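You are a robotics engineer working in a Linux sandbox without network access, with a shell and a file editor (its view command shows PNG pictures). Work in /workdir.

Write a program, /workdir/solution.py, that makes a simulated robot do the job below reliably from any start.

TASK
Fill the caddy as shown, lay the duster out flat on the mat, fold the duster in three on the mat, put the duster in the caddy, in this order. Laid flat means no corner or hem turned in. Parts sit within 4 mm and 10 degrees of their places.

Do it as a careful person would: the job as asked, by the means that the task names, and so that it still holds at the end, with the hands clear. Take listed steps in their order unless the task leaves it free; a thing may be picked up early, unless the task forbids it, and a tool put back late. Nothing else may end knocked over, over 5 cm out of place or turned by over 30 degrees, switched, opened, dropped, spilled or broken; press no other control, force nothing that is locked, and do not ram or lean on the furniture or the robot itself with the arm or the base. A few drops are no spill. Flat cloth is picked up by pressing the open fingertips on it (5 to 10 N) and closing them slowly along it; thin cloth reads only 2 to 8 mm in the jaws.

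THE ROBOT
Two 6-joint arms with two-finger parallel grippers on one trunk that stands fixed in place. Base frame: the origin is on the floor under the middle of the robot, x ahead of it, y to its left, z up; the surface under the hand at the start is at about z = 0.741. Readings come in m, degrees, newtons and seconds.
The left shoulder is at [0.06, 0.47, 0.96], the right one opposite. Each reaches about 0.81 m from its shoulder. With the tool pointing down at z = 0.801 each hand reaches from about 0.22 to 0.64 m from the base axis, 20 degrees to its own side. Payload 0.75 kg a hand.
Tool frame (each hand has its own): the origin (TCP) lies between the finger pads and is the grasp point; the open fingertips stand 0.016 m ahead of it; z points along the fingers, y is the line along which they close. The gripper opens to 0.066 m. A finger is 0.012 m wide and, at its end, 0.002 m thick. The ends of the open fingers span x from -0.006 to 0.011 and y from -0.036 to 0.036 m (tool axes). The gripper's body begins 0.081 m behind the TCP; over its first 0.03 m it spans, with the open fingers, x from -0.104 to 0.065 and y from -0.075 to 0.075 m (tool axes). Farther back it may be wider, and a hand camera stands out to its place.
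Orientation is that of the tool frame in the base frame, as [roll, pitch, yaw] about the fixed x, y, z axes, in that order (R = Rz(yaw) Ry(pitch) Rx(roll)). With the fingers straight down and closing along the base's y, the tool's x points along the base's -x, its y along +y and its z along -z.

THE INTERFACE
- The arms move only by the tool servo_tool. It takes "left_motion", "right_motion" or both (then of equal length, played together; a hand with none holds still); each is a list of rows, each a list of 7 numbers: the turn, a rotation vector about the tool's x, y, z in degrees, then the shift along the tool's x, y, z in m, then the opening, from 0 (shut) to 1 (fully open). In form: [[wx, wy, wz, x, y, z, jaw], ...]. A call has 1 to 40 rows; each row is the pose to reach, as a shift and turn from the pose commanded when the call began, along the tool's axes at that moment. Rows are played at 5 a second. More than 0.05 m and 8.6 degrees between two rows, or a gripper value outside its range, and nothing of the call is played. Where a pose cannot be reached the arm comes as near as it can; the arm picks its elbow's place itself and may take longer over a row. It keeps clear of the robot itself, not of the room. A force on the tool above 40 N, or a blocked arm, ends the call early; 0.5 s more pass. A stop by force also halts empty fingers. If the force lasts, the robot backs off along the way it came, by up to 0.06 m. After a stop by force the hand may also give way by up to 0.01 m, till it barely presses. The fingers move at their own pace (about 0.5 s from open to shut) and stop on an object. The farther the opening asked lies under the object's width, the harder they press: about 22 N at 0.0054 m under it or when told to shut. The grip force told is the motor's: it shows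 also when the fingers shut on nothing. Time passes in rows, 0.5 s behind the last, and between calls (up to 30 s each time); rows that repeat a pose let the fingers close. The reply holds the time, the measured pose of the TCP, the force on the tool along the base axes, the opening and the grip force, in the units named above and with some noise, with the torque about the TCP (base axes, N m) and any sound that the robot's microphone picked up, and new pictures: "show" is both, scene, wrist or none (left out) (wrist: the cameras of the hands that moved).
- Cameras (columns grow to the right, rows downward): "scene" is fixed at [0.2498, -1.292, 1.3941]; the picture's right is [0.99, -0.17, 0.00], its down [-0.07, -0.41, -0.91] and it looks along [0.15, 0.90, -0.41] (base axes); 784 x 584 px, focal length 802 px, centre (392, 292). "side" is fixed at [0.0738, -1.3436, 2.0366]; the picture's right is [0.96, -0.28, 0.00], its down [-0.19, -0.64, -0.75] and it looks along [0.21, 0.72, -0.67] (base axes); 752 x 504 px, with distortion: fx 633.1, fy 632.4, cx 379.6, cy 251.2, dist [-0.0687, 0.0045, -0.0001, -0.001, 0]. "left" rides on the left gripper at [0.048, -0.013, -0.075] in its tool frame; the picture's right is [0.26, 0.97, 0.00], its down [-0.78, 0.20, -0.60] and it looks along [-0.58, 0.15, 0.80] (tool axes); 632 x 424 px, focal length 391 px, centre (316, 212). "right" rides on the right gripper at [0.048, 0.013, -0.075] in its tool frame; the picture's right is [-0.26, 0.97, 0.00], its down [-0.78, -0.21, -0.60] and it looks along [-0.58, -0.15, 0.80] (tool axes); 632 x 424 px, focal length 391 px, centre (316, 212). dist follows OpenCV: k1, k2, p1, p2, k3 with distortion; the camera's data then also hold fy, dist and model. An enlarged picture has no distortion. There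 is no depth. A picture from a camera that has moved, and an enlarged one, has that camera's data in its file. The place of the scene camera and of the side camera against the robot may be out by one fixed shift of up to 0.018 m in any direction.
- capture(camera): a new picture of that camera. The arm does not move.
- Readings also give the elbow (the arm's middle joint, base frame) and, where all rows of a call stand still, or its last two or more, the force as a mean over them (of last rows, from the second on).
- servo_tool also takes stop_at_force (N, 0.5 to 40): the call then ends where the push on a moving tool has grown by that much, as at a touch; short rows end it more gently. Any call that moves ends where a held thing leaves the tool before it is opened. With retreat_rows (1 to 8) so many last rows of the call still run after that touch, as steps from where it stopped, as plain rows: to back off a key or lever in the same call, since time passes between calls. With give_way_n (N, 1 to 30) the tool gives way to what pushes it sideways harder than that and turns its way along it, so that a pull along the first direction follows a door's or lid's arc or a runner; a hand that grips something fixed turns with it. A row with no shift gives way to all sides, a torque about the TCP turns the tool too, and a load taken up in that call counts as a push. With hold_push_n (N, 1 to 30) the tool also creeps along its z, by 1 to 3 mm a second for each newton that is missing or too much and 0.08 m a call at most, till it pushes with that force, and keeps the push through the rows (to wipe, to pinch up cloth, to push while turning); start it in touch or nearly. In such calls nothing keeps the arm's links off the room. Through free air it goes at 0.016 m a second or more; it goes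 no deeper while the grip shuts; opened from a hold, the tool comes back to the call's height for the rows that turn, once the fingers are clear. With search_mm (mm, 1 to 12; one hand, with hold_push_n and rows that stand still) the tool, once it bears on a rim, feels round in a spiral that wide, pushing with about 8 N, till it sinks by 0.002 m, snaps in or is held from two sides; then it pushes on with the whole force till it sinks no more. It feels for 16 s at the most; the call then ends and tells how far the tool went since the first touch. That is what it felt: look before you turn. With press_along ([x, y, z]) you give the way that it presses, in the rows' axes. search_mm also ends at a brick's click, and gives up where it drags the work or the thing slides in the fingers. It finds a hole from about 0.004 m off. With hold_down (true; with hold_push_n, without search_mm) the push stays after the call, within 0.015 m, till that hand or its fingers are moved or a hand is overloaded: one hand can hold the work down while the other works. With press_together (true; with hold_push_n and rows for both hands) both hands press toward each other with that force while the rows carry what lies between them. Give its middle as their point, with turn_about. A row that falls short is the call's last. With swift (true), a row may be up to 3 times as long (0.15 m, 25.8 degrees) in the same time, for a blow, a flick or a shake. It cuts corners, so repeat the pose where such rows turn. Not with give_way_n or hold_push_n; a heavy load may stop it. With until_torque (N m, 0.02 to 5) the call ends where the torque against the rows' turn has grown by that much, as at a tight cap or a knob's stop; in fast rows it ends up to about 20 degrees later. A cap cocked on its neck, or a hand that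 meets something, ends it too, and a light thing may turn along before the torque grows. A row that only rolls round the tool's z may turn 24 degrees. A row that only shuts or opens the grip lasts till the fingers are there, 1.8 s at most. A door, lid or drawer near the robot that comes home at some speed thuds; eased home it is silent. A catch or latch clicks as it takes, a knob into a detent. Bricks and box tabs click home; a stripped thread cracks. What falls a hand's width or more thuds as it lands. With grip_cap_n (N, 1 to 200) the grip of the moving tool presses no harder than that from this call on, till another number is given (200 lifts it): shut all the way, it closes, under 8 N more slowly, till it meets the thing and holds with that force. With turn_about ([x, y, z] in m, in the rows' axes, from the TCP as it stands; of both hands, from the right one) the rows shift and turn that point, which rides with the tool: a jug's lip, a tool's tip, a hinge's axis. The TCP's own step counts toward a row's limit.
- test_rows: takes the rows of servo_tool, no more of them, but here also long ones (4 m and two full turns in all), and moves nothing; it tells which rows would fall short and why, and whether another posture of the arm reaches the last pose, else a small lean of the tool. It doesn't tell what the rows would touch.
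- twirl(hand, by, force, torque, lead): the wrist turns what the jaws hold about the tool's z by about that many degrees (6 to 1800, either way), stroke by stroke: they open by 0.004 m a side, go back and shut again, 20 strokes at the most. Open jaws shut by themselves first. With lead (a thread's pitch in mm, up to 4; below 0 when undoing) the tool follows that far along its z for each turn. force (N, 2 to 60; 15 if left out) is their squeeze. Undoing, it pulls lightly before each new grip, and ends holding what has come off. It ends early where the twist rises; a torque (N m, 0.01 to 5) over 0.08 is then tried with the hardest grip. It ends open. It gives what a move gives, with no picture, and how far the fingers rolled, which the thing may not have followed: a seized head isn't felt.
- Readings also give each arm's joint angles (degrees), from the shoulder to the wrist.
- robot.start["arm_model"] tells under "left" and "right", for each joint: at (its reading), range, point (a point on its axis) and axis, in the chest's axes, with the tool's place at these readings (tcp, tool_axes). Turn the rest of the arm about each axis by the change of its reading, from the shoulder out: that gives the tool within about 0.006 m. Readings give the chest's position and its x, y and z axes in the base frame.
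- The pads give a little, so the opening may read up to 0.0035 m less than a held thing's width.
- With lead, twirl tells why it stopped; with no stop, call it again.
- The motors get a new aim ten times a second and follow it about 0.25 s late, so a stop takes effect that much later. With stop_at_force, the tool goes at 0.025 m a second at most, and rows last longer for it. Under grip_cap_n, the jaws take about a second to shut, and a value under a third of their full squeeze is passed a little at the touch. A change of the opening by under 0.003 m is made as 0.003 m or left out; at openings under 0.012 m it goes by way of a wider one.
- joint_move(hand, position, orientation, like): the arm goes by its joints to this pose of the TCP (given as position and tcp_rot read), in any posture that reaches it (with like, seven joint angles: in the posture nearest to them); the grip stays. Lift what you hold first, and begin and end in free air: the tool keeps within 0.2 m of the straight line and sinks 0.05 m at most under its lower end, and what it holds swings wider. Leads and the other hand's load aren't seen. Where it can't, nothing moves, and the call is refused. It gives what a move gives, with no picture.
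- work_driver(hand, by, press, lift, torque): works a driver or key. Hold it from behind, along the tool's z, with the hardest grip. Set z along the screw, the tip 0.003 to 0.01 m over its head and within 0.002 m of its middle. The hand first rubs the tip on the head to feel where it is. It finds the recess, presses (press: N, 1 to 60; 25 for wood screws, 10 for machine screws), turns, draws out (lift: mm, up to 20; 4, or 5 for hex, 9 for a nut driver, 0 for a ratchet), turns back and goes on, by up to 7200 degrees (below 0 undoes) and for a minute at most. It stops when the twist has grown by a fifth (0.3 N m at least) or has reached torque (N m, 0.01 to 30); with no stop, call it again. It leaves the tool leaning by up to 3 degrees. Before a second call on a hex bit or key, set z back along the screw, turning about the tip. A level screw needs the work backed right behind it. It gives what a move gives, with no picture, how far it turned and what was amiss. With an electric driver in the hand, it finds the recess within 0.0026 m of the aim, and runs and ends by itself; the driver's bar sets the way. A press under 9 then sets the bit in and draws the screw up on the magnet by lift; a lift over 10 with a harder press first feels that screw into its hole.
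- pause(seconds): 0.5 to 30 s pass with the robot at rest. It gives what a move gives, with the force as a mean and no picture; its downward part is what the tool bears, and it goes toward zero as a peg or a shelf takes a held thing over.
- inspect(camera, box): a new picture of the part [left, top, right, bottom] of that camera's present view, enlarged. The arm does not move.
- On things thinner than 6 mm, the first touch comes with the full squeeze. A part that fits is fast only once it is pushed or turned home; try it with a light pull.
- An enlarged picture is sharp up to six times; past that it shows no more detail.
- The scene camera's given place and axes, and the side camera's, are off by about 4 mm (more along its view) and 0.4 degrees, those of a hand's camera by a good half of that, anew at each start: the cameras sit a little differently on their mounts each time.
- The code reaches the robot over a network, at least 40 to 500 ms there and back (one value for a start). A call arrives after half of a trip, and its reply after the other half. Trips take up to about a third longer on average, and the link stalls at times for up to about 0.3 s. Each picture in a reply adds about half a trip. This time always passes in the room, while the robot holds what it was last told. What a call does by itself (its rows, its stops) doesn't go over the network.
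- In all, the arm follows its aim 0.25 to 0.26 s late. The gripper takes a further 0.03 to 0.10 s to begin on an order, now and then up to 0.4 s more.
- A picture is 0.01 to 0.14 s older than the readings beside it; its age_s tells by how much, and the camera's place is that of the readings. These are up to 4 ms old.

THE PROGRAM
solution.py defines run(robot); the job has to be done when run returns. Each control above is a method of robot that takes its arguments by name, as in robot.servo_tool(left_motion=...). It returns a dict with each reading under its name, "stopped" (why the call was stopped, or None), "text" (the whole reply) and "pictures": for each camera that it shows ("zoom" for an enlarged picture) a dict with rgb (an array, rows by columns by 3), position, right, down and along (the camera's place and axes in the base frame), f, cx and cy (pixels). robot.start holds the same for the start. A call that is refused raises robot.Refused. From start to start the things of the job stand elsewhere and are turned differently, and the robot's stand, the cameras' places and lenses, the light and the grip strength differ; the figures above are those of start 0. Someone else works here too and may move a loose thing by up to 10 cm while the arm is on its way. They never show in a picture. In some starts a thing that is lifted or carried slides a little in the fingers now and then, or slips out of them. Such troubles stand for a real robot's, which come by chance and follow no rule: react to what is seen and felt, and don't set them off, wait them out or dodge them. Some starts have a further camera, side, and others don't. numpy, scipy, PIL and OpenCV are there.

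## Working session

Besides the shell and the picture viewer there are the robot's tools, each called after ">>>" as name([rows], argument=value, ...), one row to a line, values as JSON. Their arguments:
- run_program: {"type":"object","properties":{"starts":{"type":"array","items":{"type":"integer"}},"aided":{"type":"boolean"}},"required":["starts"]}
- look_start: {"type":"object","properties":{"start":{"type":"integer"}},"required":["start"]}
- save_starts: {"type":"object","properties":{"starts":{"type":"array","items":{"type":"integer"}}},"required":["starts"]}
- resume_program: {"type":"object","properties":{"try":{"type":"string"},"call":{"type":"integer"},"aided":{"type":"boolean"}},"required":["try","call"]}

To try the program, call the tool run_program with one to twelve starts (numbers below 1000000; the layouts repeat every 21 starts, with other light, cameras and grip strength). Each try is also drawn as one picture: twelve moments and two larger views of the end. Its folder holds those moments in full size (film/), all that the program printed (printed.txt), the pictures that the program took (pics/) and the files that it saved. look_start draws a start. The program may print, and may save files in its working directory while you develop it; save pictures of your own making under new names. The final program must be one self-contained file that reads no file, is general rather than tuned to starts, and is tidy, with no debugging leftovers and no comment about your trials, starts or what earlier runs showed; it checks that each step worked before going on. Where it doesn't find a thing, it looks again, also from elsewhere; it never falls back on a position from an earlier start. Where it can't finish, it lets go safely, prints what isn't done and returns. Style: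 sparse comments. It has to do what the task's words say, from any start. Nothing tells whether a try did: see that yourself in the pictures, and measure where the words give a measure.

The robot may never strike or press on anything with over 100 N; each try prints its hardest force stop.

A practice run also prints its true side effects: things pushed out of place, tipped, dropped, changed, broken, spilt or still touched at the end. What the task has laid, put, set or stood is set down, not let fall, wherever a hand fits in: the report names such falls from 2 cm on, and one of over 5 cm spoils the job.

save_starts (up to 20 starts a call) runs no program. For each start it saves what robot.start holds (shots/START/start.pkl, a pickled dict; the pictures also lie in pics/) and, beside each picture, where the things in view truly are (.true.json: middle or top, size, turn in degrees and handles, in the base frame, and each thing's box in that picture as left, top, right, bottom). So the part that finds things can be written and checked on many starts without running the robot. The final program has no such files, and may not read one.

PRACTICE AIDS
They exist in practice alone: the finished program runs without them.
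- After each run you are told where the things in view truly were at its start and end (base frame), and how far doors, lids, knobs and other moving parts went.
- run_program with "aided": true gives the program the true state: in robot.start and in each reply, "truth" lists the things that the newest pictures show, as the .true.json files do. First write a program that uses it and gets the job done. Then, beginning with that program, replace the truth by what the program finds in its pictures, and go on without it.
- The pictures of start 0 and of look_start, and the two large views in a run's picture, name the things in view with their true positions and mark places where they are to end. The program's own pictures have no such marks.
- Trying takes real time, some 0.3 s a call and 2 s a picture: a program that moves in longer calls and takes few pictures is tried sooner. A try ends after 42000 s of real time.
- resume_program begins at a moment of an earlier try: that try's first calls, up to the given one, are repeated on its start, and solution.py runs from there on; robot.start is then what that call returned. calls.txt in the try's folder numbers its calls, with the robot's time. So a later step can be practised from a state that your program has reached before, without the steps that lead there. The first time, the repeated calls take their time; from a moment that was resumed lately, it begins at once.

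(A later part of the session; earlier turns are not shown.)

>>> run_program(starts=[222,223,224,225,226,227,228,229,230,231,232,233])

```text
start 222: the program ran to its end; ended at 496 s after 369 calls; force stops 0; side effects: none; picture: runs/039_start222/film.png
truly, at the start (base frame, m): caddy middle [0.506, -0.425, 0.755], turned -90.0 degrees; beeswax tin middle [0.355, 0.363, 0.757], turned 80.0 degrees; cork rubbing block middle [0.468, 0.261, 0.758], turned 168.0 degrees; pale filler stick middle [0.414, 0.259, 0.765], turned 51.0 degrees; dark filler stick middle [0.309, 0.265, 0.765], turned -168.0 degrees; small oil bottle middle [0.43, 0.333, 0.781], turned 8.0 degrees; duster middle [0.584, 0.328, 0.752], its own corners [[0.463, 0.431, 0.741], [0.512, 0.21, 0.746], [0.683, 0.261, 0.742], [0.676, 0.43, 0.742]], 51% lying open; mat top [0.49, -0.035, 0.743], turned -90.0 degrees; caddy top [0.506, -0.457, 0.746], turned -90.0 degrees; leaflet middle [0.819, 0.17, 0.873], turned -90.0 degrees
truly, at the end (base frame, m): caddy middle [0.499, -0.428, 0.755], turned -88.0 degrees; beeswax tin middle [0.377, -0.363, 0.771], turned -12.0 degrees; cork rubbing block middle [0.446, -0.361, 0.772], turned 91.0 degrees; pale filler stick middle [0.501, -0.36, 0.779], turned -35.0 degrees; dark filler stick middle [0.551, -0.358, 0.779], turned 117.0 degrees; small oil bottle middle [0.615, -0.357, 0.795], turned -90.0 degrees; duster middle [0.495, -0.47, 0.752], its own corners [[0.641, -0.412, 0.75], [0.376, -0.415, 0.761], [0.359, -0.491, 0.75], [0.606, -0.506, 0.747]], 36% lying open; mat top [0.49, -0.035, 0.743], turned -90.0 degrees; caddy top [0.5, -0.46, 0.746], turned -88.0 degrees; forked post middle [0.38, -0.611, 0.75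], turned 0.0 degrees; model slat middle [0.548, -0.55, 0.745], turned 0.0 degrees; model leg middle [0.36, -0.717, 0.768], turned -93.0 degrees; crest rail middle [0.548, -0.606, 0.747], turned 0.0 degrees
the beeswax tin is not where it was
done

start 223: the program ran to its end; ended at 432 s after 326 calls; force stops 1, the hardest at 40 N; side effects: none; picture: runs/039_start223/film.png
truly, at the start (base frame, m): caddy middle [0.518, -0.469, 0.755], turned -88.0 degrees; beeswax tin middle [0.356, 0.32, 0.757], turned 1.0 degrees; cork rubbing block middle [0.456, 0.283, 0.758], turned -113.0 degrees; pale filler stick middle [0.45, 0.235, 0.765], turned -1.0 degrees; dark filler stick middle [0.341, 0.212, 0.765], turned 40.0 degrees; small oil bottle middle [0.404, 0.217, 0.781], turned -17.0 degrees; duster middle [0.584, 0.278, 0.752], its own corners [[0.463, 0.381, 0.741], [0.512, 0.16, 0.746], [0.683, 0.211, 0.742], [0.676, 0.38, 0.742]], 51% lying open; mat top [0.49, -0.085, 0.743], turned -90.0 degrees; caddy top [0.52, -0.501, 0.746], turned -88.0 degrees
truly, at the end (base frame, m): caddy middle [0.515, -0.475, 0.755], turned -86.0 degrees; beeswax tin middle [0.392, -0.415, 0.771], turned -86.0 degrees; cork rubbing block middle [0.459, -0.411, 0.772], turned 93.0 degrees; pale filler stick middle [0.515, -0.407, 0.779], turned -41.0 degrees; dark filler stick middle [0.565, -0.403, 0.779], turned -32.0 degrees; small oil bottle middle [0.629, -0.399, 0.795], turned -109.0 degrees; duster middle [0.523, -0.507, 0.757], its own corners [[0.636, -0.435, 0.76], [0.372, -0.479, 0.752], [0.467, -0.467, 0.753], [0.651, -0.513, 0.747]], 35% lying open; mat top [0.49, -0.085, 0.743], turned -90.0 degrees; caddy top [0.518, -0.507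, 0.746], turned -86.0 degrees; forked post middle [0.38, -0.661, 0.75], turned 0.0 degrees; model slat middle [0.548, -0.6, 0.745], turned 0.0 degrees
done

start 224: the program ran to its end; ended at 440 s after 335 calls; force stops 1, the hardest at 40 N; side effects: none; picture: runs/039_start224/film.png
truly, at the start (base frame, m): caddy middle [0.475, -0.299, 0.755], turned -87.0 degrees; beeswax tin middle [0.358, 0.489, 0.757], turned 174.0 degrees; cork rubbing block middle [0.342, 0.376, 0.758], turned 51.0 degrees; pale filler stick middle [0.287, 0.411, 0.765], turned 59.0 degrees; dark filler stick middle [0.409, 0.35, 0.765], turned 46.0 degrees; small oil bottle middle [0.467, 0.378, 0.782], turned 31.0 degrees; duster middle [0.58, 0.361, 0.742], its own corners [[0.425, 0.493, 0.741], [0.446, 0.22, 0.745], [0.726, 0.234, 0.744], [0.705, 0.508, 0.741]], 100% lying open; mat top [0.49, 0.065, 0.743], turned -90.0 degrees; caddy top [0.476, -0.331, 0.746], turned -87.0 degrees
truly, at the end (base frame, m): caddy middle [0.47, -0.306, 0.755], turned -85.0 degrees; beeswax tin middle [0.344, -0.248, 0.771], turned 56.0 degrees; cork rubbing block middle [0.413, -0.243, 0.772], turned -86.0 degrees; pale filler stick middle [0.469, -0.237, 0.779], turned -40.0 degrees; dark filler stick middle [0.518, -0.234, 0.779], turned -48.0 degrees; small oil bottle middle [0.582, -0.228, 0.795], turned -67.0 degrees; duster middle [0.48, -0.339, 0.751], its own corners [[0.604, -0.263, 0.756], [0.349, -0.306, 0.75], [0.364, -0.374, 0.747], [0.534, -0.277, 0.747]], 39% lying open; mat top [0.49, 0.065, 0.743], turned -90.0 degrees; caddy top [0.473, -0.338, 0.746], turned -85.0 degrees; forked post middle [0.38, -0.511, 0.75], turned 0.0 degrees;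 model leg middle [0.36, -0.617, 0.768], turned -93.0 degrees; model slat middle [0.548, -0.45, 0.745], turned 0.0 degrees; crest rail middle [0.548, -0.506, 0.747], turned 0.0 degrees; model leg middle [0.368, -0.683, 0.768], turned -88.0 degrees; cherry plank middle [0.548, -0.56, 0.752], turned 0.0 degrees; dark plank middle [0.548, -0.603, 0.752], turned 0.0 degrees
done

start 225: the program ran to its end; ended at 518 s after 343 calls; force stops 0; side effects: none; picture: runs/039_start225/film.png
truly, at the start (base frame, m): caddy middle [0.523, -0.412, 0.755], turned -88.0 degrees; beeswax tin middle [0.315, 0.243, 0.757], turned 66.0 degrees; cork rubbing block middle [0.401, 0.4, 0.758], turned 92.0 degrees; pale filler stick middle [0.412, 0.272, 0.765], turned 22.0 degrees; dark filler stick middle [0.291, 0.318, 0.765], turned -12.0 degrees; small oil bottle middle [0.352, 0.32, 0.781], turned -61.0 degrees; duster middle [0.584, 0.328, 0.752], its own corners [[0.463, 0.431, 0.741], [0.512, 0.211, 0.746], [0.683, 0.261, 0.742], [0.676, 0.43, 0.742]], 51% lying open; mat top [0.49, -0.035, 0.743], turned -90.0 degrees; caddy top [0.525, -0.444, 0.746], turned -88.0 degrees
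truly, at the end (base frame, m): caddy middle [0.517, -0.42, 0.755], turned -86.0 degrees; beeswax tin middle [0.394, -0.359, 0.771], turned -15.0 degrees; cork rubbing block middle [0.461, -0.356, 0.772], turned -87.0 degrees; pale filler stick middle [0.517, -0.352, 0.779], turned -62.0 degrees; dark filler stick middle [0.567, -0.349, 0.779], turned -93.0 degrees; small oil bottle middle [0.631, -0.344, 0.795], turned -150.0 degrees; duster middle [0.52, -0.454, 0.752], its own corners [[0.662, -0.415, 0.766], [0.404, -0.423, 0.781], [0.391, -0.491, 0.748], [0.633, -0.45, 0.747]], 37% lying open; mat top [0.49, -0.035, 0.743], turned -90.0 degrees; caddy top [0.519, -0.452, 0.746], turned -86.0 degrees; forked post middle [0.38, -0.611, 0.75], turned 0.0 degrees; model slat middle [0.548, -0.55, 0.745], turned 0.0 degrees; model leg middle [0.36, -0.717, 0.768], turned -93.0 degrees; crest rail middle [0.548, -0.606, 0.747], turned 0.0 degrees
the beeswax tin is not where it was
done

start 226: the program ran to its end; ended at 534 s after 338 calls; force stops 0; side effects: none; picture: runs/039_start226/film.png
truly, at the start (base frame, m): caddy middle [0.535, -0.302, 0.755], turned -85.0 degrees; beeswax tin middle [0.497, 0.37, 0.757], turned 126.0 degrees; cork rubbing block middle [0.456, 0.465, 0.758], turned -60.0 degrees; pale filler stick middle [0.392, 0.466, 0.765], turned 135.0 degrees; dark filler stick middle [0.411, 0.355, 0.765], turned -60.0 degrees; small oil bottle middle [0.369, 0.41, 0.781], turned -8.0 degrees; duster middle [0.634, 0.428, 0.752], its own corners [[0.513, 0.531, 0.741], [0.562, 0.31, 0.746], [0.733, 0.361, 0.742], [0.726, 0.53, 0.742]], 51% lying open; mat top [0.54, 0.065, 0.743], turned -90.0 degrees; caddy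 top [0.538, -0.334, 0.746], turned -85.0 degrees
truly, at the end (base frame, m): caddy middle [0.536, -0.309, 0.755], turned -84.0 degrees; beeswax tin middle [0.409, -0.254, 0.771], turned 35.0 degrees; cork rubbing block middle [0.477, -0.246, 0.772], turned -84.0 degrees; pale filler stick middle [0.533, -0.24, 0.779], turned 33.0 degrees; dark filler stick middle [0.582, -0.234, 0.779], turned -145.0 degrees; small oil bottle middle [0.645, -0.227, 0.795], turned -99.0 degrees; duster middle [0.536, -0.341, 0.752], its own corners [[0.644, -0.265, 0.754], [0.402, -0.328, 0.765], [0.408, -0.399, 0.757], [0.676, -0.361, 0.747]], 34% lying open; mat top [0.54, 0.065, 0.743], turned -90.0 degrees; caddy top [0.54, -0.34, 0.746], turned -84.0 degrees; forked post middle [0.43, -0.511, 0.75], turned 0.0 degrees; model leg middle [0.41, -0.617, 0.768], turned -93.0 degrees; model slat middle [0.598, -0.45, 0.745], turned 0.0 degrees; model leg middle [0.418, -0.683, 0.768], turned -88.0 degrees; crest rail middle [0.598, -0.506, 0.747], turned 0.0 degrees; cherry plank middle [0.598, -0.56, 0.752], turned 0.0 degrees
done

start 227: the program ran to its end; ended at 508 s after 340 calls; force stops 1, the hardest at 40 N; side effects: none; picture: runs/039_start227/film.png
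truly, at the start (base frame, m): caddy middle [0.494, -0.401, 0.755], turned -89.0 degrees; beeswax tin middle [0.312, 0.356, 0.757], turned 91.0 degrees; cork rubbing block middle [0.38, 0.299, 0.758], turned -93.0 degrees; pale filler stick middle [0.296, 0.048, 0.765], turned 66.0 degrees; dark filler stick middle [0.388, 0.412, 0.765], turned -123.0 degrees; small oil bottle middle [0.438, 0.292, 0.781], turned 58.0 degrees; duster middle [0.589, 0.278, 0.742], its own corners [[0.438, 0.409, 0.741], [0.449, 0.142, 0.744], [0.726, 0.147, 0.754], [0.716, 0.425, 0.741]], 100% lying open; mat top [0.49, -0.035, 0.743], turned -90.0 degrees; caddy top [0.495, -0.433, 0.746], turned -89.0 degrees; leaflet middle [0.819, 0.17, 0.873], turned -90.0 degrees
truly, at the end (base frame, m): caddy middle [0.487, -0.405, 0.755], turned -87.0 degrees; beeswax tin middle [0.364, -0.343, 0.771], turned 1.0 degrees; cork rubbing block middle [0.432, -0.34, 0.772], turned 92.0 degrees; pale filler stick middle [0.488, -0.337, 0.779], turned 5.0 degrees; dark filler stick middle [0.538, -0.334, 0.779], turned 134.0 degrees; small oil bottle middle [0.602, -0.331, 0.795], turned -30.0 degrees; duster middle [0.492, -0.43, 0.751], its own corners [[0.626, -0.377, 0.769], [0.353, -0.399, 0.756], [0.375, -0.481, 0.749], [0.629, -0.468, 0.747]], 35% lying open; mat top [0.49, -0.035, 0.743], turned -90.0 degrees; caddy top [0.489, -0.437, 0.746], turned -87.0 degrees; forked post middle [0.38, -0.611, 0.75], turned 0.0 degrees; model slat middle [0.548, -0.55, 0.745], turned 0.0 degrees; model leg middle [0.36, -0.717, 0.768], turned -93.0 degrees; crest rail middle [0.548, -0.606, 0.747], turned 0.0 degrees
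done

start 228: the program ran to its end; ended at 451 s after 309 calls; force stops 0; side effects: none; picture: runs/039_start228/film.png
truly, at the start (base frame, m): caddy middle [0.507, -0.416, 0.755], turned -91.0 degrees; beeswax tin middle [0.449, 0.296, 0.757], turned 118.0 degrees; cork rubbing block middle [0.337, 0.372, 0.758], turned -78.0 degrees; pale filler stick middle [0.37, 0.242, 0.765], turned -157.0 degrees; dark filler stick middle [0.362, 0.296, 0.765], turned -167.0 degrees; small oil bottle middle [0.31, 0.281, 0.781], turned -166.0 degrees; duster middle [0.591, 0.274, 0.743], its own corners [[0.444, 0.41, 0.742], [0.444, 0.143, 0.744], [0.724, 0.135, 0.749], [0.726, 0.415, 0.748]], 98% lying open; mat top [0.49, -0.035, 0.743], turned -90.0 degrees; caddy top [0.507, -0.448, 0.746], turned -91.0 degrees
truly, at the end (base frame, m): caddy middle [0.503, -0.422, 0.755], turned -89.0 degrees; beeswax tin middle [0.381, -0.357, 0.771], turned 26.0 degrees; cork rubbing block middle [0.45, -0.355, 0.772], turned 90.0 degrees; pale filler stick middle [0.506, -0.354, 0.779], turned 123.0 degrees; dark filler stick middle [0.556, -0.352, 0.779], turned 107.0 degrees; small oil bottle middle [0.62, -0.351, 0.795], turned 100.0 degrees; duster middle [0.505, -0.45, 0.753], its own corners [[0.644, -0.394, 0.761], [0.383, -0.405, 0.767], [0.375, -0.486, 0.763], [0.641, -0.473, 0.747]], 34% lying open; mat top [0.49, -0.035, 0.743], turned -90.0 degrees; caddy top [0.504, -0.454, 0.746], turned -89.0 degrees; forked post middle [0.38, -0.611, 0.75], turned 0.0 degrees; model slat middle [0.548, -0.55, 0.745], turned 0.0 degrees; model leg middle [0.36, -0.717, 0.768], turned -93.0 degrees; crest rail middle [0.548, -0.606, 0.747], turned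 0.0 degrees
done

start 229: the program ran to its end; ended at 1149 s after 703 calls; force stops 0; side effects: none; picture: runs/039_start229/film.png
truly, at the start (base frame, m): caddy middle [0.525, -0.418, 0.755], turned -90.0 degrees; beeswax tin middle [0.372, 0.385, 0.757], turned 88.0 degrees; cork rubbing block middle [0.409, 0.317, 0.758], turned 162.0 degrees; pale filler stick middle [0.292, 0.088, 0.765], turned -67.0 degrees; dark filler stick middle [0.307, 0.228, 0.765], turned 31.0 degrees; small oil bottle middle [0.351, 0.305, 0.781], turned 4.0 degrees; duster middle [0.579, 0.309, 0.741], its own corners [[0.44, 0.455, 0.74], [0.43, 0.176, 0.744], [0.714, 0.167, 0.741], [0.718, 0.447, 0.741]], 100% lying open; mat top [0.49, -0.035, 0.743], turned -90.0 degrees; caddy top [0.525, -0.45, 0.746], turned -90.0 degrees
truly, at the end (base frame, m): caddy middle [0.521, -0.425, 0.755], turned -87.0 degrees; beeswax tin middle [0.398, -0.362, 0.771], turned -11.0 degrees; cork rubbing block middle [0.466, -0.359, 0.772], turned 92.0 degrees; pale filler stick middle [0.522, -0.356, 0.779], turned -132.0 degrees; dark filler stick middle [0.572, -0.354, 0.779], turned -41.0 degrees; small oil bottle middle [0.636, -0.351, 0.795], turned -81.0 degrees; duster middle [0.408, 0.02, 0.748], its own corners [[0.318, -0.154, 0.759], [0.411, 0.062, 0.759], [0.448, 0.137, 0.744], [0.519, -0.023, 0.744]], 69% lying open; mat top [0.49, -0.035, 0.743], turned -90.0 degrees; caddy top [0.522, -0.457, 0.746], turned -87.0 degrees; forked post middle [0.38, -0.611, 0.75], turned 0.0 degrees; model slat middle [0.548, -0.55, 0.745], turned 0.0 degrees; model leg middle [0.36, -0.717, 0.768], turned -93.0 degrees; crest rail middle [0.548, -0.606, 0.747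], turned 0.0 degrees
the duster's corner is not where it was
the duster slipped
the hands would meet
the duster could not be brought further; not done: lay the duster flat, fold the duster, put the duster in the caddy

start 230: the program ran to its end; ended at 498 s after 300 calls; force stops 0; side effects: none; picture: runs/039_start230/film.png
truly, at the start (base frame, m): caddy middle [0.496, -0.414, 0.755], turned -91.0 degrees; beeswax tin middle [0.309, 0.28, 0.757], turned -20.0 degrees; cork rubbing block middle [0.439, 0.361, 0.759], turned -8.0 degrees; pale filler stick middle [0.359, 0.349, 0.765], turned 167.0 degrees; dark filler stick middle [0.442, 0.309, 0.766], turned -122.0 degrees; small oil bottle middle [0.406, 0.236, 0.781], turned -40.0 degrees; duster middle [0.575, 0.289, 0.741], its own corners [[0.43, 0.431, 0.741], [0.43, 0.157, 0.744], [0.712, 0.149, 0.741], [0.712, 0.429, 0.741]], 100% lying open; mat top [0.49, -0.035, 0.743], turned -90.0 degrees; caddy top [0.496, -0.446, 0.746], turned -91.0 degrees
truly, at the end (base frame, m): caddy middle [0.495, -0.419, 0.755], turned -91.0 degrees; beeswax tin middle [0.309, 0.28, 0.757], turned -20.0 degrees; cork rubbing block middle [0.439, 0.361, 0.759], turned -8.0 degrees; pale filler stick middle [0.501, -0.351, 0.779], turned 69.0 degrees; dark filler stick middle [0.551, -0.352, 0.779], turned 171.0 degrees; small oil bottle middle [0.614, -0.353, 0.795], turned -126.0 degrees; duster middle [0.575, 0.289, 0.741], its own corners [[0.43, 0.431, 0.741], [0.43, 0.157, 0.744], [0.712, 0.149, 0.741], [0.712, 0.429, 0.741]], 100% lying open; mat top [0.49, -0.035, 0.743], turned -90.0 degrees; caddy top [0.494, -0.451, 0.746], turned -91.0 degrees; forked post middle [0.38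, -0.611, 0.75], turned 0.0 degrees; model slat middle [0.548, -0.55, 0.745], turned 0.0 degrees; model leg middle [0.36, -0.717, 0.768], turned -93.0 degrees; crest rail middle [0.548, -0.606, 0.747], turned 0.0 degrees
the pale stick does not show in its socket
the pale stick is out of reach
the pale stick is out of reach
the pale stick is out of reach
the pale stick is out of reach
the pale stick is out of reach
the pale stick is out of reach
the pale stick is out of reach
the pale stick is not in the caddy; not done: fill the caddy, lay the duster flat, fold the duster, put the duster in the caddy

start 231: the program ran to its end; ended at 557 s after 336 calls; force stops 0; side effects: none; picture: runs/039_start231/film.png
truly, at the start (base frame, m): caddy middle [0.471, -0.412, 0.755], turned -93.0 degrees; beeswax tin middle [0.324, 0.375, 0.757], turned -14.0 degrees; cork rubbing block middle [0.424, 0.381, 0.758], turned 55.0 degrees; pale filler stick middle [0.43, 0.326, 0.765], turned -123.0 degrees; dark filler stick middle [0.293, 0.109, 0.765], turned 13.0 degrees; small oil bottle middle [0.322, 0.284, 0.781], turned -58.0 degrees; duster middle [0.59, 0.303, 0.742], its own corners [[0.45, 0.453, 0.74], [0.44, 0.173, 0.744], [0.722, 0.158, 0.741], [0.733, 0.436, 0.743]], 100% lying open; mat top [0.49, -0.035, 0.743], turned -90.0 degrees; caddy top [0.469, -0.444, 0.746], turned -93.0 degrees
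truly, at the end (base frame, m): caddy middle [0.459, -0.425, 0.755], turned -92.0 degrees; beeswax tin middle [0.341, -0.353, 0.771], turned -115.0 degrees; cork rubbing block middle [0.409, -0.356, 0.772], turned -93.0 degrees; pale filler stick middle [0.465, -0.357, 0.779], turned 170.0 degrees; dark filler stick middle [0.515, -0.358, 0.779], turned -48.0 degrees; small oil bottle middle [0.58, -0.36, 0.795], turned -140.0 degrees; duster middle [0.459, -0.454, 0.75], its own corners [[0.603, -0.415, 0.763], [0.342, -0.405, 0.76], [0.331, -0.471, 0.755], [0.591, -0.46, 0.747]], 40% lying open; mat top [0.49, -0.035, 0.743], turned -90.0 degrees; caddy top [0.458, -0.457, 0.746], turned -92.0 degrees; forked post middle [0.38, -0.611, 0.75], turned 0.0 degrees; model slat middle [0.548, -0.55, 0.745], turned 0.0 degrees; model leg middle [0.36, -0.717, 0.768], turned -93.0 degrees; crest rail middle [0.548, -0.606, 0.747], turned 0.0 degrees
done

start 232: the program ran to its end; ended at 536 s after 384 calls; force stops 0; side effects: none; picture: runs/039_start232/film.png
truly, at the start (base frame, m): caddy middle [0.428, -0.366, 0.755], turned -91.0 degrees; beeswax tin middle [0.372, 0.317, 0.757], turned -152.0 degrees; cork rubbing block middle [0.358, 0.399, 0.758], turned 89.0 degrees; pale filler stick middle [0.318, 0.439, 0.765], turned 110.0 degrees; dark filler stick middle [0.273, 0.319, 0.765], turned -7.0 degrees; small oil bottle middle [0.281, 0.382, 0.781], turned -141.0 degrees; duster middle [0.534, 0.378, 0.752], its own corners [[0.413, 0.481, 0.741], [0.462, 0.26, 0.746], [0.633, 0.311, 0.742], [0.626, 0.48, 0.742]], 51% lying open; mat top [0.44, 0.015, 0.743], turned -90.0 degrees; caddy top [0.428, -0.398, 0.746], turned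 -91.0 degrees
truly, at the end (base frame, m): caddy middle [0.426, -0.37, 0.755], turned -90.0 degrees; beeswax tin middle [0.306, -0.301, 0.771], turned 113.0 degrees; cork rubbing block middle [0.375, -0.301, 0.772], turned -91.0 degrees; pale filler stick middle [0.431, -0.302, 0.779], turned -3.0 degrees; dark filler stick middle [0.481, -0.302, 0.779], turned -96.0 degrees; small oil bottle middle [0.545, -0.303, 0.795], turned 102.0 degrees; duster middle [0.424, -0.402, 0.752], its own corners [[0.554, -0.34, 0.752], [0.291, -0.36, 0.763], [0.29, -0.436, 0.748], [0.487, -0.431, 0.747]], 36% lying open; mat top [0.44, 0.015, 0.743], turned -90.0 degrees; caddy top [0.426, -0.402, 0.746], turned -90.0 degrees; forked post middle [0.33, -0.561, 0.75], turned 0.0 degrees; model slat middle [0.498, -0.5, 0.745], turned 0.0 degrees; crest rail middle [0.498, -0.556, 0.747], turned 0.0 degrees; model leg middle [0.31, -0.667, 0.768], turned -93.0 degrees; cherry plank middle [0.498, -0.61, 0.752], turned 0.0 degrees; dark plank middle [0.498, -0.653, 0.752], turned 0.0 degrees; model leg middle [0.318, -0.733, 0.768], turned -88.0 degrees
the oil bottle is not in the hand
done

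start 233: the program ran to its end; ended at 490 s after 337 calls; force stops 0; side effects: none; picture: runs/039_start233/film.png
truly, at the start (base frame, m): caddy middle [0.431, -0.354, 0.755], turned -91.0 degrees; beeswax tin middle [0.295, 0.369, 0.757], turned -100.0 degrees; cork rubbing block middle [0.305, 0.453, 0.758], turned -177.0 degrees; pale filler stick middle [0.378, 0.318, 0.765], turned 72.0 degrees; dark filler stick middle [0.311, 0.298, 0.765], turned 113.0 degrees; small oil bottle middle [0.364, 0.408, 0.781], turned 61.0 degrees; duster middle [0.534, 0.378, 0.752], its own corners [[0.413, 0.481, 0.741], [0.462, 0.26, 0.746], [0.633, 0.311, 0.742], [0.626, 0.48, 0.742]], 51% lying open; mat top [0.44, 0.015, 0.743], turned -90.0 degrees; caddy top [0.431, -0.386, 0.746], turned -91.0 degrees
truly, at the end (base frame, m): caddy middle [0.427, -0.362, 0.755], turned -89.0 degrees; beeswax tin middle [0.306, -0.295, 0.771], turned 163.0 degrees; cork rubbing block middle [0.375, -0.295, 0.772], turned 89.0 degrees; pale filler stick middle [0.431, -0.294, 0.779], turned -24.0 degrees; dark filler stick middle [0.481, -0.293, 0.779], turned 28.0 degrees; small oil bottle middle [0.545, -0.292, 0.795], turned -45.0 degrees; duster middle [0.421, -0.385, 0.752], its own corners [[0.561, -0.351, 0.761], [0.311, -0.359, 0.778], [0.3, -0.427, 0.747], [0.55, -0.359, 0.747]], 37% lying open; mat top [0.44, 0.015, 0.743], turned -90.0 degrees; caddy top [0.428, -0.394, 0.746], turned -89.0 degrees; forked post middle [0.33, -0.561, 0.75], turned 0.0 degrees; model slat middle [0.498, -0.5, 0.745], turned 0.0 degrees; crest rail middle [0.498, -0.556, 0.747], turned 0.0 degrees; model leg middle [0.31, -0.667, 0.768], turned -93.0 degrees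; cherry plank middle [0.498, -0.61, 0.752], turned 0.0 degrees; dark plank middle [0.498, -0.653, 0.752], turned 0.0 degrees
done
```

```bash
cd /workdir && cat src/d_parts.py
```

```text
PAD = np.array([0.0035, 0.0, 0.006])
SOCKET_DEPTH = 0.016
ENTRY = 0.0065
LIKELY, SURE = 0.30, 0.45


def park(arm):
    return at([0.27, 0.36 * arm.side], 0.96), tool(0), 1.0


def go(rig, arm, *stops, **options):
    """Move one hand, and the other out of its way."""
    other = rig.arms[arm is rig.left]
    path = arm.path(*stops, **options)
    if min(room(row, other.aim) for row in path) < 0.05:
        rig.move(other, park(other))
    rig.play({arm: path})


def viewpoint(arm, centre, half, z, beside):
    """The pose from which a hand sees a whole patch past its fingers, as near and as steeply as can be."""
    centre = np.asarray(centre, float)[:2]
    points = grid((0, 0), (1, 1), 0.5, 0).reshape(-1, 3) * at(half, 0) + at(centre, z)
    lens, margins = arm.lens
    home = bearing(arm.shoulder[:2] - centre)
    options = []
    for way, back, height in product((home, 180 + wrap(home - 180) / 2, 180), np.arange(0.05, 0.4, 0.05), np.arange(0.26, 0.5, 0.05)):
        eye = at(centre + back * heading(way), z + height)
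        tilt = np.degrees(np.arctan2(back, height))
        for facing, lean in product(way + 180 - arm.side * np.arange(-10, 31, 10), tilt - np.arange(15, 46, 6)):
            p, R = eye_pose(arm, eye, facing, lean)
            if 0.25 < arm.stretch(p, R) < 0.555 and p[0] > 0.2 and beside(p):
                local = (points - eye) @ R @ arm.eye[1] @ turn(arm.mount[:3])
                pixels = local[:, :2] / local[:, 2:] * lens.f + lens.centre
                margin = (values(margins, pixels) - np.abs(pixels - pixels.clip(0, margins.shape[::-1])).sum(1)).min()
                options.append((min(margin, 10) - 0.15 * tilt - 10 * height, (p, R, 1.0)))
    for _, pose in sorted(options, key=lambda option: -option[0]):
        if arm.within_limits(*pose[:2]):
            say('view', arm.name, round(_, 1))  #D
            return pose
    raise Mishap(f"the {arm.name} hand cannot look there")


def gaze(rig, patches, z=MAT_TOP):
    """Look at {arm: (centre, half)}; two hands keep to their sides, and one with nothing to see stands back."""
    middle = np.mean([centre[1] for centre, _ in patches.values()])
    poses = {arm: park(arm) for arm in rig.arms}
    for arm, patch in patches.items():
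        poses[arm] = viewpoint(arm, *patch, z, lambda p: len(patches) == 1 or (p[1] - middle) * arm.side > 0.14)
    paths = {arm: arm.path(pose, speed=0.22, rest=1) for arm, pose in poses.items()}
    for arm, other in (rig.arms, rig.arms[::-1]):
        if len(paths) == 2 and min(room(row, other.aim) for row in paths[arm]) < 0.02:
            rig.play({other: paths.pop(other)})
    rig.play(paths)
    return [Sight(rig.look(arm.name)) for arm in patches]


class Hold:
    """How a hand holds a part: the lean of the tool, and the part's foot and yaw from it."""

    def __init__(self, arm, part, lean, twist):
        self.arm, self.part, self.lean, self.twist = arm, part, lean, twist
        self.width = 2 * part.half[0 if twist % 180 else 1]
        self.offset = tool(0, lean) @ PAD - part.grip * UP
        self.drop, self.looks = 0.0, None

    def pose(self, foot, facing, tilt=(0, 0)):
        """The tool's pose; the part's top may lean by `tilt` degrees along and across the facing."""
        axes = turn(np.radians(facing) * UP) @ turn(np.radians([-tilt[1], tilt[0], 0]))
        return np.asarray(foot)[:3] - axes @ self.offset, axes @ tool(0, self.lean)

    def frame(self):
        p, R = self.arm.pose
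        return p, R @ tool(0, self.lean).T

    def place(self):
        p, axes = self.frame()
        return np.r_[p + axes @ self.offset, bearing(axes[:, 0]) + self.twist]

    def measure(self, place):
        origin, axes = self.frame()
        self.offset[[0, 2]] = (axes.T @ (place[:3] - origin))[[0, 2]]

    def remember(self, sight):
        """Keep the looks of the part's top, which stays put in the hand's picture as long as the grip holds."""
        top = np.maximum(self.part.pieces[-1][0] * [0.85, 0.85, 1], [-9, -9, self.part.height - 0.008])
        shown = sight.free > 0
        sight.hide(placed(top, self.place()))
        mask = shown & (sight.free == 0)
        self.looks = (mask, tint(blurred(sight.view.rgb, 2)[mask])) if mask.sum() > 300 else None

    def has_slid(self, sight):
        """Whether the part hangs much lower in the fingers than when it was gripped; the hold is put right if so."""
        drops = np.arange(-0.004, self.part.height - self.part.grip + 0.012, 0.002)
        shifts = np.array([[x, 0, self.drop - drop] for drop in drops for x in np.arange(-0.004, 0.005, 0.002)])
        fits = self.part.scorer([sight])(self.place(), shifts @ self.frame()[1].T, 0.002)
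        slight = self.drop - shifts[:, 2] < 0.009
        say('slide', self.arm.name, shifts[fits.argmax()] * 1e3, round(fits.max(), 2), round(fits[slight].max(), 2), self.looks and np.median(np.linalg.norm(tint(blurred(sight.view.rgb, 2)[self.looks[0]]) - self.looks[1], axis=1)).round(2), true_error(self.part, self.place(), np.zeros(3))[2:])  #D
        if self.looks and np.median(np.linalg.norm(tint(blurred(sight.view.rgb, 2)[self.looks[0]]) - self.looks[1], axis=1)) > 0.33:
            fits[slight] = -1
        if self.drop or fits.max() > fits[slight].max() + 0.05:
            self.offset += shifts[fits.argmax()]
            self.drop -= shifts[fits.argmax(), 2]
        return self.drop > 0.009

    def jaw(self, spare):
        return min(1.0, (self.width + 2 * spare) / OPENING)

    @property
    def firm(self):
        return abs(self.arm.gap - self.width) < 0.005

    def check(self):
        if not self.firm:
            raise Mishap(f"the {self.part.name} is not in the hand")


class Probe:
    """Feels a held part into its socket: the elbow rests, the shoulder only sinks, and the light joints steer."""

    def __init__(self, rig, hold, socket, facing):
        self.rig, self.hold, self.arm, self.socket, self.facing = rig, hold, hold.arm, socket, facing
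        self.axes = turn(np.radians(facing) * UP)
        self.bank = -np.degrees(np.arcsin(0.055 + 0.0018 / hold.part.half[0]))
        rig.move(self.arm, *(hold.pose(socket + self.axes @ [0, ENTRY + y, z], facing, (0, self.bank))
                             for y, z in ((0.009, 0.032), (0.004, 0.015))), speed=0.05, spin=25)
        hold.check()
        self.told = self.arm.inverse(*self.arm.told, self.arm.q)
        sag, friction = self.arm.drag(self.arm.q)
        self.friction = friction * self.arm.play[:, 1]
        self.bias = sag + self.arm.play[:, 0]
        self.usual = self.lag = self.bias[1] + self.friction[1]
        self.log = []  #D

    @property
    def foot(self):
        return self.axes.T @ (self.hold.place()[:3] - self.socket)

    def joints(self, foot, bank):
        """The joints that put the foot there with the elbow as it is; the part may pitch a little."""
        arm, foot = self.arm, self.socket + self.axes @ foot
        p, R = self.hold.pose(foot, self.facing, (0, bank))
        q, free, weight = arm.q.copy(), [0, 1, 3, 4, 5], np.repeat([1.0, 0.02], 3)
        for _ in range(4):
            p1, R1, axes, points = arm.chain(q + arm.offset)
            tip = p1 + R1 @ R.T @ (foot - p)
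            J = np.vstack([np.cross(axes, tip - points).T, axes.T])[:, free]
            q[free] += np.linalg.lstsq(weight[:, None] * J, weight * np.r_[foot - tip, turn_of(R @ R1.T)], rcond=None)[0]
        return q

    def step(self, spots, lead, share=0.5, bank=None):
        """Steer the foot through the spots with the shoulder `lead` degrees ahead; returns the share of that by which it sank."""
        arm, bank = self.arm, self.bank if bank is None else bank
        height, drop = self.foot[2], np.radians(lead) * norm((self.socket - arm.shoulder)[:2])
        aim, slip, rows = arm.aim_q, arm.slip, []
        for t, spot in zip(np.arange(1, len(spots) + 1) / len(spots), spots):
            q = self.joints(at(spot, height - t * share * drop), self.bank + t * (bank - self.bank))
            slip = np.clip(slip + 3.0 * (q - aim) / self.friction, -1, 1)
            slip[1:3] = 1, arm.slip[2]
            aim, told = q, q + self.bias + slip * self.friction
            told[1:3] = max(self.told[1], q[1] + self.lag + np.radians(lead) * (1 - share)), self.told[2]
            self.told = told
            rows.append((arm.forward(told), arm.jaw, q, slip))
        if not self.rig.send(self.rig.subdivide({arm: rows})):
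            raise Mishap(f"the {self.hold.part.name} was stopped on its way in")
        self.hold.check()
        self.bank = bank
        arm.aim_q = np.r_[aim[0], arm.q[1:3], aim[3:]]
        self.log.append('%s%.0f(%.1f,%.1f,%.1f|%.0f)' % ('dsf'[(len(spots) > 3) + 2 * (share == 1)], -bank, *self.foot * 1e3, arm.force[2]))  #D
        return (height - self.foot[2]) / drop

    def touch(self):
        """Lower the part till its low edge is in the socket or on the rim; returns the height of the rim."""
        blocked = 0
        for _ in range(14):
            high = self.foot[2] > 0.007
            sank = self.step([(0, ENTRY)], *((0.5, 1.0) if high else (0.35,)))
            if high:
                self.lag = np.clip(self.told[1] - self.arm.q[1], self.usual - 0.009, self.usual + 0.009)
                self.bias += (self.arm.aim_q - self.arm.q) * (self.foot[2] > 0.004)
            blocked = blocked + 1 if sank < 0.4 else 0
            if blocked > 2 * high or self.foot[2] < -0.0025:
                break
        return max(self.foot[2], -0.002)

    def engage(self, rim):
        """Slide the low edge against the socket's far wall, which centres the part; returns whether it then sank."""
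        spot = np.array([0, ENTRY])
        for end in np.array([[0, -3.5], [1.5, -5], [-1.5, -5], [3, -6.5], [-3, -6.5]]) / 1000:
            back = np.array([end[0], ENTRY])
            self.step(np.vstack([np.linspace(spot, back, 5)[1:] if end[0] else [back], np.linspace(back, end, 6)[1:]]), 0.35)
            spot = end
            for _ in range(3):
                sank = self.step([end], 0.4)
                if rim - self.foot[2] > (0.002 if sank < 0.3 else 0.003):
                    return True
                if sank < 0.3:
                    break
        return False

    def sink(self, rim):
        """Stand the part upright and press it down, wiggling where it sticks; returns how deep it got."""
        spot, wiggles = self.foot[:2] - [0, 0.0005], [0.0015, 0.0025]
        for _ in range(12):
            upright = self.bank == 0
            if self.step([spot] * (2 - upright), 0.6, bank=min(self.bank + 5.5, 0)) < 0.3 and upright:
                if rim - self.foot[2] > 0.0125 or not wiggles:
                    break
                radius = wiggles.pop(0)
                self.step([spot + radius * heading(a) for a in range(90, 451, 45)] + [spot], 0.5, 0.0)
            if rim - self.foot[2] > SOCKET_DEPTH + 0.001:
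                break
        return rim - self.foot[2]

    def seat(self):
        rim = self.touch()
        depth = self.sink(rim) if self.engage(rim) else 0.0
        say('TRY', self.hold.part.name[:6], self.hold.lean, 'IN' if depth > 0.010 else 'OUT', round(depth * 1e3, 1), ' '.join(self.log), true_error(self.hold.part, self.hold.place(), np.zeros(3))[4:])  #D
        return depth > 0.010


def within(xy, place, half):
    return (np.abs((xy[:2] - place[:2]) @ planar(place[-1])) < half).all()


class Kit:
    """Brings the parts to their sockets: the left hand stands each on the mat, the right takes it from there."""

    def __init__(self, rig, mat, seen):
        self.rig, self.mat = rig, mat
        self.relay = at([max(mat[0] - MAT_HALF[0] + 0.04, 0.33), 0.0], MAT_TOP)
        self.places, self.seated, self.upset, self.caddy, self.hold = {}, [], set(), None, None
        for arm in rig.arms:
            clear = np.uint8(Sight(seen[arm][0]).free)
            arm.lens = seen[arm][0], cv2.distanceTransform(clear, cv2.DIST_L2, 3) - cv2.distanceTransform(1 - clear, cv2.DIST_L2, 3)
        sights = [Sight(view) for view in seen[rig.left]]
        for part in PARTS:
            self.note(part, sights, mat[:2] + [-0.04, 0.25], (0.22, 0.36))
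        if not self.note_caddy([Sight(view) for view in seen[rig.right]], mat[:2] + [0, -0.37]):
            self.find_caddy()

    @property
    def tray(self):
        return np.r_[placed(at(TRAY, 0), self.caddy), self.caddy[3]]

    def socket(self, part):
        return placed(at(part.socket, 0), self.caddy)

    def seat_of(self, part):
        return np.r_[self.socket(part) - SOCKET_DEPTH * UP, self.caddy[3] + 90]

    def floor(self, xy):
        if self.caddy is not None and within(xy, self.caddy, CADDY_HALF):
            return TRAY_FLOOR if within(xy, self.tray, TRAY_HALF) else CADDY_TOP
        return MAT_TOP if within(xy, self.mat, MAT_HALF) else BENCH

    def shape_of(self, part):
        return next((shape for shape in self.places if shape.upright is part), None)

    def note(self, part, sights, centre, half):
        """Note where in a patch the part is, and whether it has fallen over; returns how well it shows, or 0."""
        floors = [self.floor(point) for point in grid(centre, half, 0.02, 0).reshape(-1, 3)]
        levels = [self.floor(centre)] if np.ptp(floors) < 0.01 else [min(floors), CADDY_TOP]
        self.places.pop(self.shape_of(part), None)
        fits = []
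        for shape, z in product([part] + part.fallen * (part in self.upset), levels):
            fit, place = shape.find(sights, centre, half, z)
            if fit > LIKELY and abs(self.floor(place) - z) < 0.01:
                place[2] = self.floor(place)
                fits.append((*refine(shape.scorer(sights), place, [(0.002, 0.0003, 0 if shape.round else 1.5, 0.5), JUDGE]), shape))
        say('note', part.name, [(round(f, 2), p.round(3), ([part] + part.fallen).index(s)) for f, p, s in fits], true_error(part, fits[0][1] if fits else None, self.mat))  #D
        if not fits:
            return 0.0
        fit, place, shape = max(fits, key=lambda fit: fit[0] + 0.04 * (fit[2] is part))
        self.places[shape] = place
        return fit

    def hide_seated(self, sights):
        for sight, part in product(sights, self.seated):
            sight.hide(np.maximum(placed(part.solid, self.seat_of(part)), [-9, -9, CADDY_TOP]))
        return sights

    def seek(self, part):
        """Look over the bench, patch by patch, till the part shows clearly; else take the best sign of it."""
        left, right = self.rig.arms
        patches = [(left, self.mat[:2] + [-0.10, 0.38]), (left, self.mat[:2] + [-0.08, 0.15]), (right, self.mat[:2] + [-0.08, -0.08]),
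                   (right, self.caddy[:2] + [-0.07, 0.03]), (right, self.caddy[:2] + [0.1, 0.03]), (left, self.mat[:2] + [0.1, 0.3]),
                   (right, self.mat[:2] + [0.1, -0.08]), (left, self.mat[:2] + [-0.05, 0.58])]
        signs = []
        for arm, centre in patches:
            sights = self.hide_seated(gaze(self.rig, {arm: (centre, (0.12, 0.14))}))
            for sight, (other, place) in product(sights, self.places.items()):
                sight.hide(placed(other.solid, place))
            if fit := self.note(part, sights, centre, (0.17, 0.2)):
                shape = self.shape_of(part)
                signs.append((fit, shape, self.places.pop(shape)))
                if fit > SURE:
                    break
        if not signs:
            raise Mishap(f"the {part.name} was not found")
        _, shape, self.places[shape] = max(signs, key=lambda sign: sign[0])

    def note_caddy(self, sights, centre):
        fit, place = fit_caddy(sights, centre, self.caddy)
        say('caddy', round(fit, 2), place, self.caddy)  #D
        if fit > 0.48:
            self.caddy = place
        return fit > 0.48

    def caddy_views(self):
        """Views in which the caddy was found, one after the other and each from another place."""
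        usual = self.mat[:2] + [0, -0.37]
        last = usual if self.caddy is None else self.caddy[:2]
        for centre, half in ((last + [0, 0.03], (0.16, 0.08)), (last, (0.2, 0.14)), (usual + [0, 0.1], (0.2, 0.2)), (usual - [0, 0.1], (0.2, 0.2))):
            sights = gaze(self.rig, {self.rig.right: (centre, half)}, CADDY_TOP + 0.01)
            if self.note_caddy(sights, centre):
                yield sights

    def find_caddy(self):
        if not next(self.caddy_views(), None):
            raise Failed("the caddy was not found")

    def is_seated(self, part):
        # Dark wax stands out least against the caddy's shadows.
        least = 0.145 if "dark" in part.pieces[-1][1] else 0.21
        for sights in islice(self.caddy_views(), 2):
            home, proud = (refine(part.scorer(sights, CADDY_TOP), self.seat_of(part) + [0, 0, rise, 0], [(0.0025, 0.0005, 0, 1), (0, 0.0015, 0, 1)])[0]
                           for rise in (0, SOCKET_DEPTH))
            say('seated', part.name, round(home, 2), round(proud, 2), true_error(part, self.seat_of(part), self.mat))  #D
            if home > max(least, proud - 0.03):
                return True
        return False

    def clearance(self, hold, place, facing):
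        """The space between the opened fingers and the other parts."""
        spaces = [0.02]
        for other, spot in self.places.items():
            if other is not hold.part:
                along, across = np.abs((spot - place)[:2] @ planar(facing))
                rise = max(other.height - hold.part.grip + 0.011, 0)
                span = hold.jaw(0.007) * OPENING / 2 + 0.003 + 0.42 * rise
                spaces.append(np.hypot(max(along - 0.008 - 0.22 * rise, 0), max(across - span, 0)) - other.half.max())
        return min(spaces)

    def plan(self, arm, part, goal, ends):
        """The best hold and facing with which to take the part to the goal; `ends` gives the facing there for each twist."""
        place, options = self.places[part], []
        radial = arm.facing(place)
        ways = [(radial + swing, 0) for swing in range(-90, 91, 15)] if part.round else [(place[3] - twist, twist) for twist in ends]
        for facing, twist in ways:
            reach = lambda foot: [foot[:3] + (part.grip + rise) * UP for rise in (-0.03, 0.07)]
            leans = [arm.lean_for(reach(place), facing), arm.lean_for(reach(goal), ends[twist])]
            if None not in leans:
                hold = Hold(arm, part, max(leans), twist)
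                if arm.within_limits(*hold.pose(place, facing)):
                    cost = abs(wrap(facing - radial)) / 90 + hold.lean / 20 - 150 * min(self.clearance(hold, place, facing), 0.012)
                    options.append((cost, hold, facing))
        if not options:
            del self.places[part]
            raise Mishap(f"the {part.name} is out of reach")
        return min(options, key=lambda option: option[0])[1:]

    def take(self, hold, facing):
        """Home in on the part by sight and grip it; returns the facing."""
        rig, arm, part = self.rig, hold.arm, hold.part
        place, above = self.places[part], part.height - part.grip + 0.022
        back = 0.025 + 0.0018 * hold.lean
        go(rig, arm, hold.pose(at(place[:2] - back * heading(facing), place[2] + 0.115 - part.grip), facing) + (1.0,), rest=1)
        for close in (False, True, True, True):
            self.note(part.upright, [Sight(rig.look(arm.name))], place[:2], (0.03, 0.03))
            if part not in self.places:
                raise Mishap(f"the {part.name} is not where it was")
            # From close by, only one end of a lying part may show.
            if part.swing == 180 and abs(wrap(self.places[part][3] - place[3])) > 90:
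                if not close:
                    raise Mishap(f"the {part.name} lies the other way round")
                self.places[part] = part.reversed(self.places[part])
            moved, place = norm((self.places[part] - place)[:2]), self.places[part]
            if not part.round:
                facing += wrap(place[3] - hold.twist - facing, 180)
            if close and moved < 0.004:
                break
            rig.move(arm, hold.pose(place[:3] + above * UP, facing) + (1.0,), speed=0.1)
            rig.settle(arm, within=0.002, tries=1)
        del self.places[part]
        p, R = hold.pose(place, facing)
        rig.move(arm, (p + above * UP, R, hold.jaw(0.007)), (p, R), speed=0.07)
        rig.settle(arm, within=0.0012)
        show(arm, 'grasp')  #D
        rig.play({arm: arm.path((None, None, hold.jaw(0.001)), (None, None, 0.0), rows=2)}, touch=True)
        show(arm, 'shut')  #D
        hold.check()
        self.hold = hold
        hold.measure(place)
        if arm is rig.right and part is part.upright:
            sight = Sight(rig.look(arm.name))
            fit, place = refine(part.scorer([sight]), hold.place(), [(0.004, 0.0004, 0, 1), JUDGE])
            say('offset', hold.lean, round(facing), hold.offset * 1e3, 'fit', round(fit, 2), ((place - hold.place())[:2] @ planar(facing) * 1e3).round(1), true_error(part, place, self.mat))  #D
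            if fit > LIKELY:
                hold.measure(place)
            hold.remember(sight)
        return facing

    def carry(self, hold, *stops, speed=0.15):
        go(self.rig, hold.arm, *(hold.pose(foot, facing) for foot, facing in stops), speed=speed)
        show(hold.arm, 'carried'); fault(self.rig, hold.arm, hold.part.name)  #D
        hold.check()

    def let_go(self, hold, rise=0.075):
        arm, self.hold = hold.arm, None
        self.rig.play({arm: arm.path((None, None, hold.jaw(0.006)), rows=1, rest=2)}, touch=True)
        self.rig.move(arm, (arm.aim[0] + 0.02 * UP,), speed=0.05)
        self.rig.move(arm, (arm.aim[0] + (rise - 0.02) * UP,))

    def set_down(self, hold, facing, goal, end, height):
        """Carry the part at this height, and set it down on the mat."""
        arm = hold.arm
        self.carry(hold, (at(hold.place(), height), facing), speed=0.1)
        self.carry(hold, (at(goal, height), end), (goal + 0.025 * UP, end))
        hold.has_slid(Sight(self.rig.look(arm.name)))
        self.carry(hold, (goal + 0.008 * UP, end), speed=0.08)
        self.rig.play({arm: arm.path(hold.pose(goal, end), speed=0.03)}, push={arm: 4})
        show(arm, 'down')  #D
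        hold.check()
        self.places[hold.part] = np.r_[hold.place()[:2], MAT_TOP, end + hold.twist]
        self.let_go(hold)

    def shift(self, arm, part, goal, ends):
        """Take the part and set it down at the goal, passing over what stands in the way."""
        hold, facing = self.plan(arm, part, goal, ends)
        facing = self.take(hold, facing)
        way = np.linspace(hold.place()[:2], goal[:2], 30)
        things = list(self.places.items()) + [(other, self.seat_of(other)) for other in self.seated]
        tops = [spot[2] + other.height for other, spot in things if np.linalg.norm(way - spot[:2], axis=1).min() < 0.075]
        self.set_down(hold, facing, goal, ends[hold.twist], 0.013 + max(tops + [self.floor(spot) + 0.012 for spot in way]))

    def hand_over(self, part):
        radial, across = self.rig.left.facing(self.relay), self.rig.right.facing(self.relay) + 90
        # The block is left with its length across the right hand's way.
        ends = {0: radial} if part.round else {twist: radial + wrap(across - twist - radial, 180) for twist in (0, 90, 180, 270)}
        self.shift(self.rig.left, part, self.relay, ends)

    def stand_up(self, fallen):
        """Lay a fallen part with its top toward the robot, grip it with the tool leaning back, and pitch it upright."""
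        arm = self.rig.arms[int(self.places[fallen][1] < 0)]
        goal = at([self.relay[0] + 0.02, 0.06 * arm.side], MAT_TOP)
        if norm(self.places[fallen][:3] - goal) > 0.03 or abs(wrap(self.places[fallen][3] - 180)) > 20:
            self.shift(arm, fallen, goal, {0: 180, 180: 0})
        hold = Hold(arm, fallen, -35, 0)
        facing = self.take(hold, self.places[fallen][3])
        self.carry(hold, (at(hold.place(), MAT_TOP + 0.08), facing), speed=0.08)
        standing = Hold(arm, fallen.upright, 55, 0 if abs(hold.width - 2 * fallen.upright.half[1]) < 0.001 else 90)
        standing.offset = turn([0, -np.pi / 2, 0]) @ (hold.offset + [-fallen.upright.waist, 0, fallen.height / 2])
        self.hold = standing
        self.rig.move(arm, standing.pose(goal + 0.07 * UP, 0), spin=25)
        self.set_down(standing, 0, goal, 0, MAT_TOP + 0.03)

    def caddy_sight(self, hold):
        sight = Sight(self.rig.look("right"))
        if hold.has_slid(sight):
            raise Mishap(f"the {hold.part.name} has slid in the fingers")
        sight.hide(placed(hold.part.solid, hold.place()))
        return sight

    def beside(self, hold, rise=0.022):
        """The place next to the socket from which the held part does not hide it."""
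        return placed(at(hold.part.socket + [-0.008 - 0.0007 * hold.lean, 0.022 + hold.part.half[0]], rise), self.caddy), self.caddy[3]

    def aim_at_socket(self, hold):
        """Fit the caddy anew from close by; if it seems to have moved, look for it from higher up first."""
        for least in (0.45, 0.25):
            score = caddy_scorer(self.hide_seated([self.caddy_sight(hold)]))
            fit, place = refine(score, self.caddy, [(0.008, 0.001, 1.5, 0.5), (0.001, 0.0002, 0.4, 0.1)])
            say('local caddy', round(fit, 2), ((place - self.caddy) * [1e3, 1e3, 1e3, 1]).round(1), true_error(hold.part, hold.place(), self.mat))  #D
            if fit > least:
                self.caddy = place
                return
            self.carry(hold, self.beside(hold, 0.13))
            self.note_caddy([self.caddy_sight(hold)], self.caddy[:2])
            self.carry(hold, self.beside(hold, 0.13), self.beside(hold))
        raise Mishap("the caddy is not where it was")

    def insert(self, part):
        rig, arm = self.rig, self.rig.right
        hold, facing = self.plan(arm, part, self.socket(part), dict.fromkeys([0] if part.round else [90, 270], self.caddy[3]))
        facing = self.take(hold, facing)
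        self.carry(hold, (at(hold.place(), self.beside(hold)[0][2]), facing), speed=0.1)
        for attempt in range(3):
            (beside, end), socket = self.beside(hold), self.socket(part)
            self.carry(hold, (beside + 0.02 * at(heading(end + 90), 0), end), (beside, end))
            self.aim_at_socket(hold)
            if attempt and norm(self.socket(part) - socket) > 0.012:
                break
            if Probe(rig, hold, self.socket(part), self.caddy[3]).seat():
                return self.let_go(hold)
            self.carry(hold, (at(hold.place(), CADDY_TOP + 0.028), end), speed=0.06)
        raise Mishap(f"the {part.name} did not go in")

    def release(self):
        """Set down what is still held, and raise the open hands."""
        hold = self.hold
        if hold and hold.firm:
            facing = hold.place()[3] - hold.twist
            self.set_down(hold, facing, self.relay, hold.arm.facing(self.relay), max(CADDY_TOP + 0.028, hold.place()[2]))
        self.hold = None
        for arm in self.rig.arms:
            self.rig.move(arm, (None, None, max(arm.jaw, min(1.0, (arm.gap + 0.012) / OPENING))), rest=2)
            self.rig.move(arm, (at(arm.aim[0], max(arm.aim[0][2], 0.88)),))

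    def bring(self, part):
        if not self.shape_of(part):
            if self.is_seated(part):
                return
            self.seek(part)
        if part not in self.places:
            self.stand_up(self.shape_of(part))
        if norm(self.places[part][:2] - self.rig.right.shoulder[:2]) > 0.62:
            self.hand_over(part)
        self.insert(part)
        if not self.is_seated(part):
            raise Mishap(f"the {part.name} does not show in its socket")

    def fit_in(self, part):
        for attempt in range(8):
            try:
                if attempt:
                    self.upset.add(part)
                    self.release()
                self.bring(part)
                return self.seated.append(part)
            except Mishap as mishap:
                print(mishap)
                say('MISHAP', mishap)  #D
        raise Failed(f"the {part.name} is not in the caddy")
```

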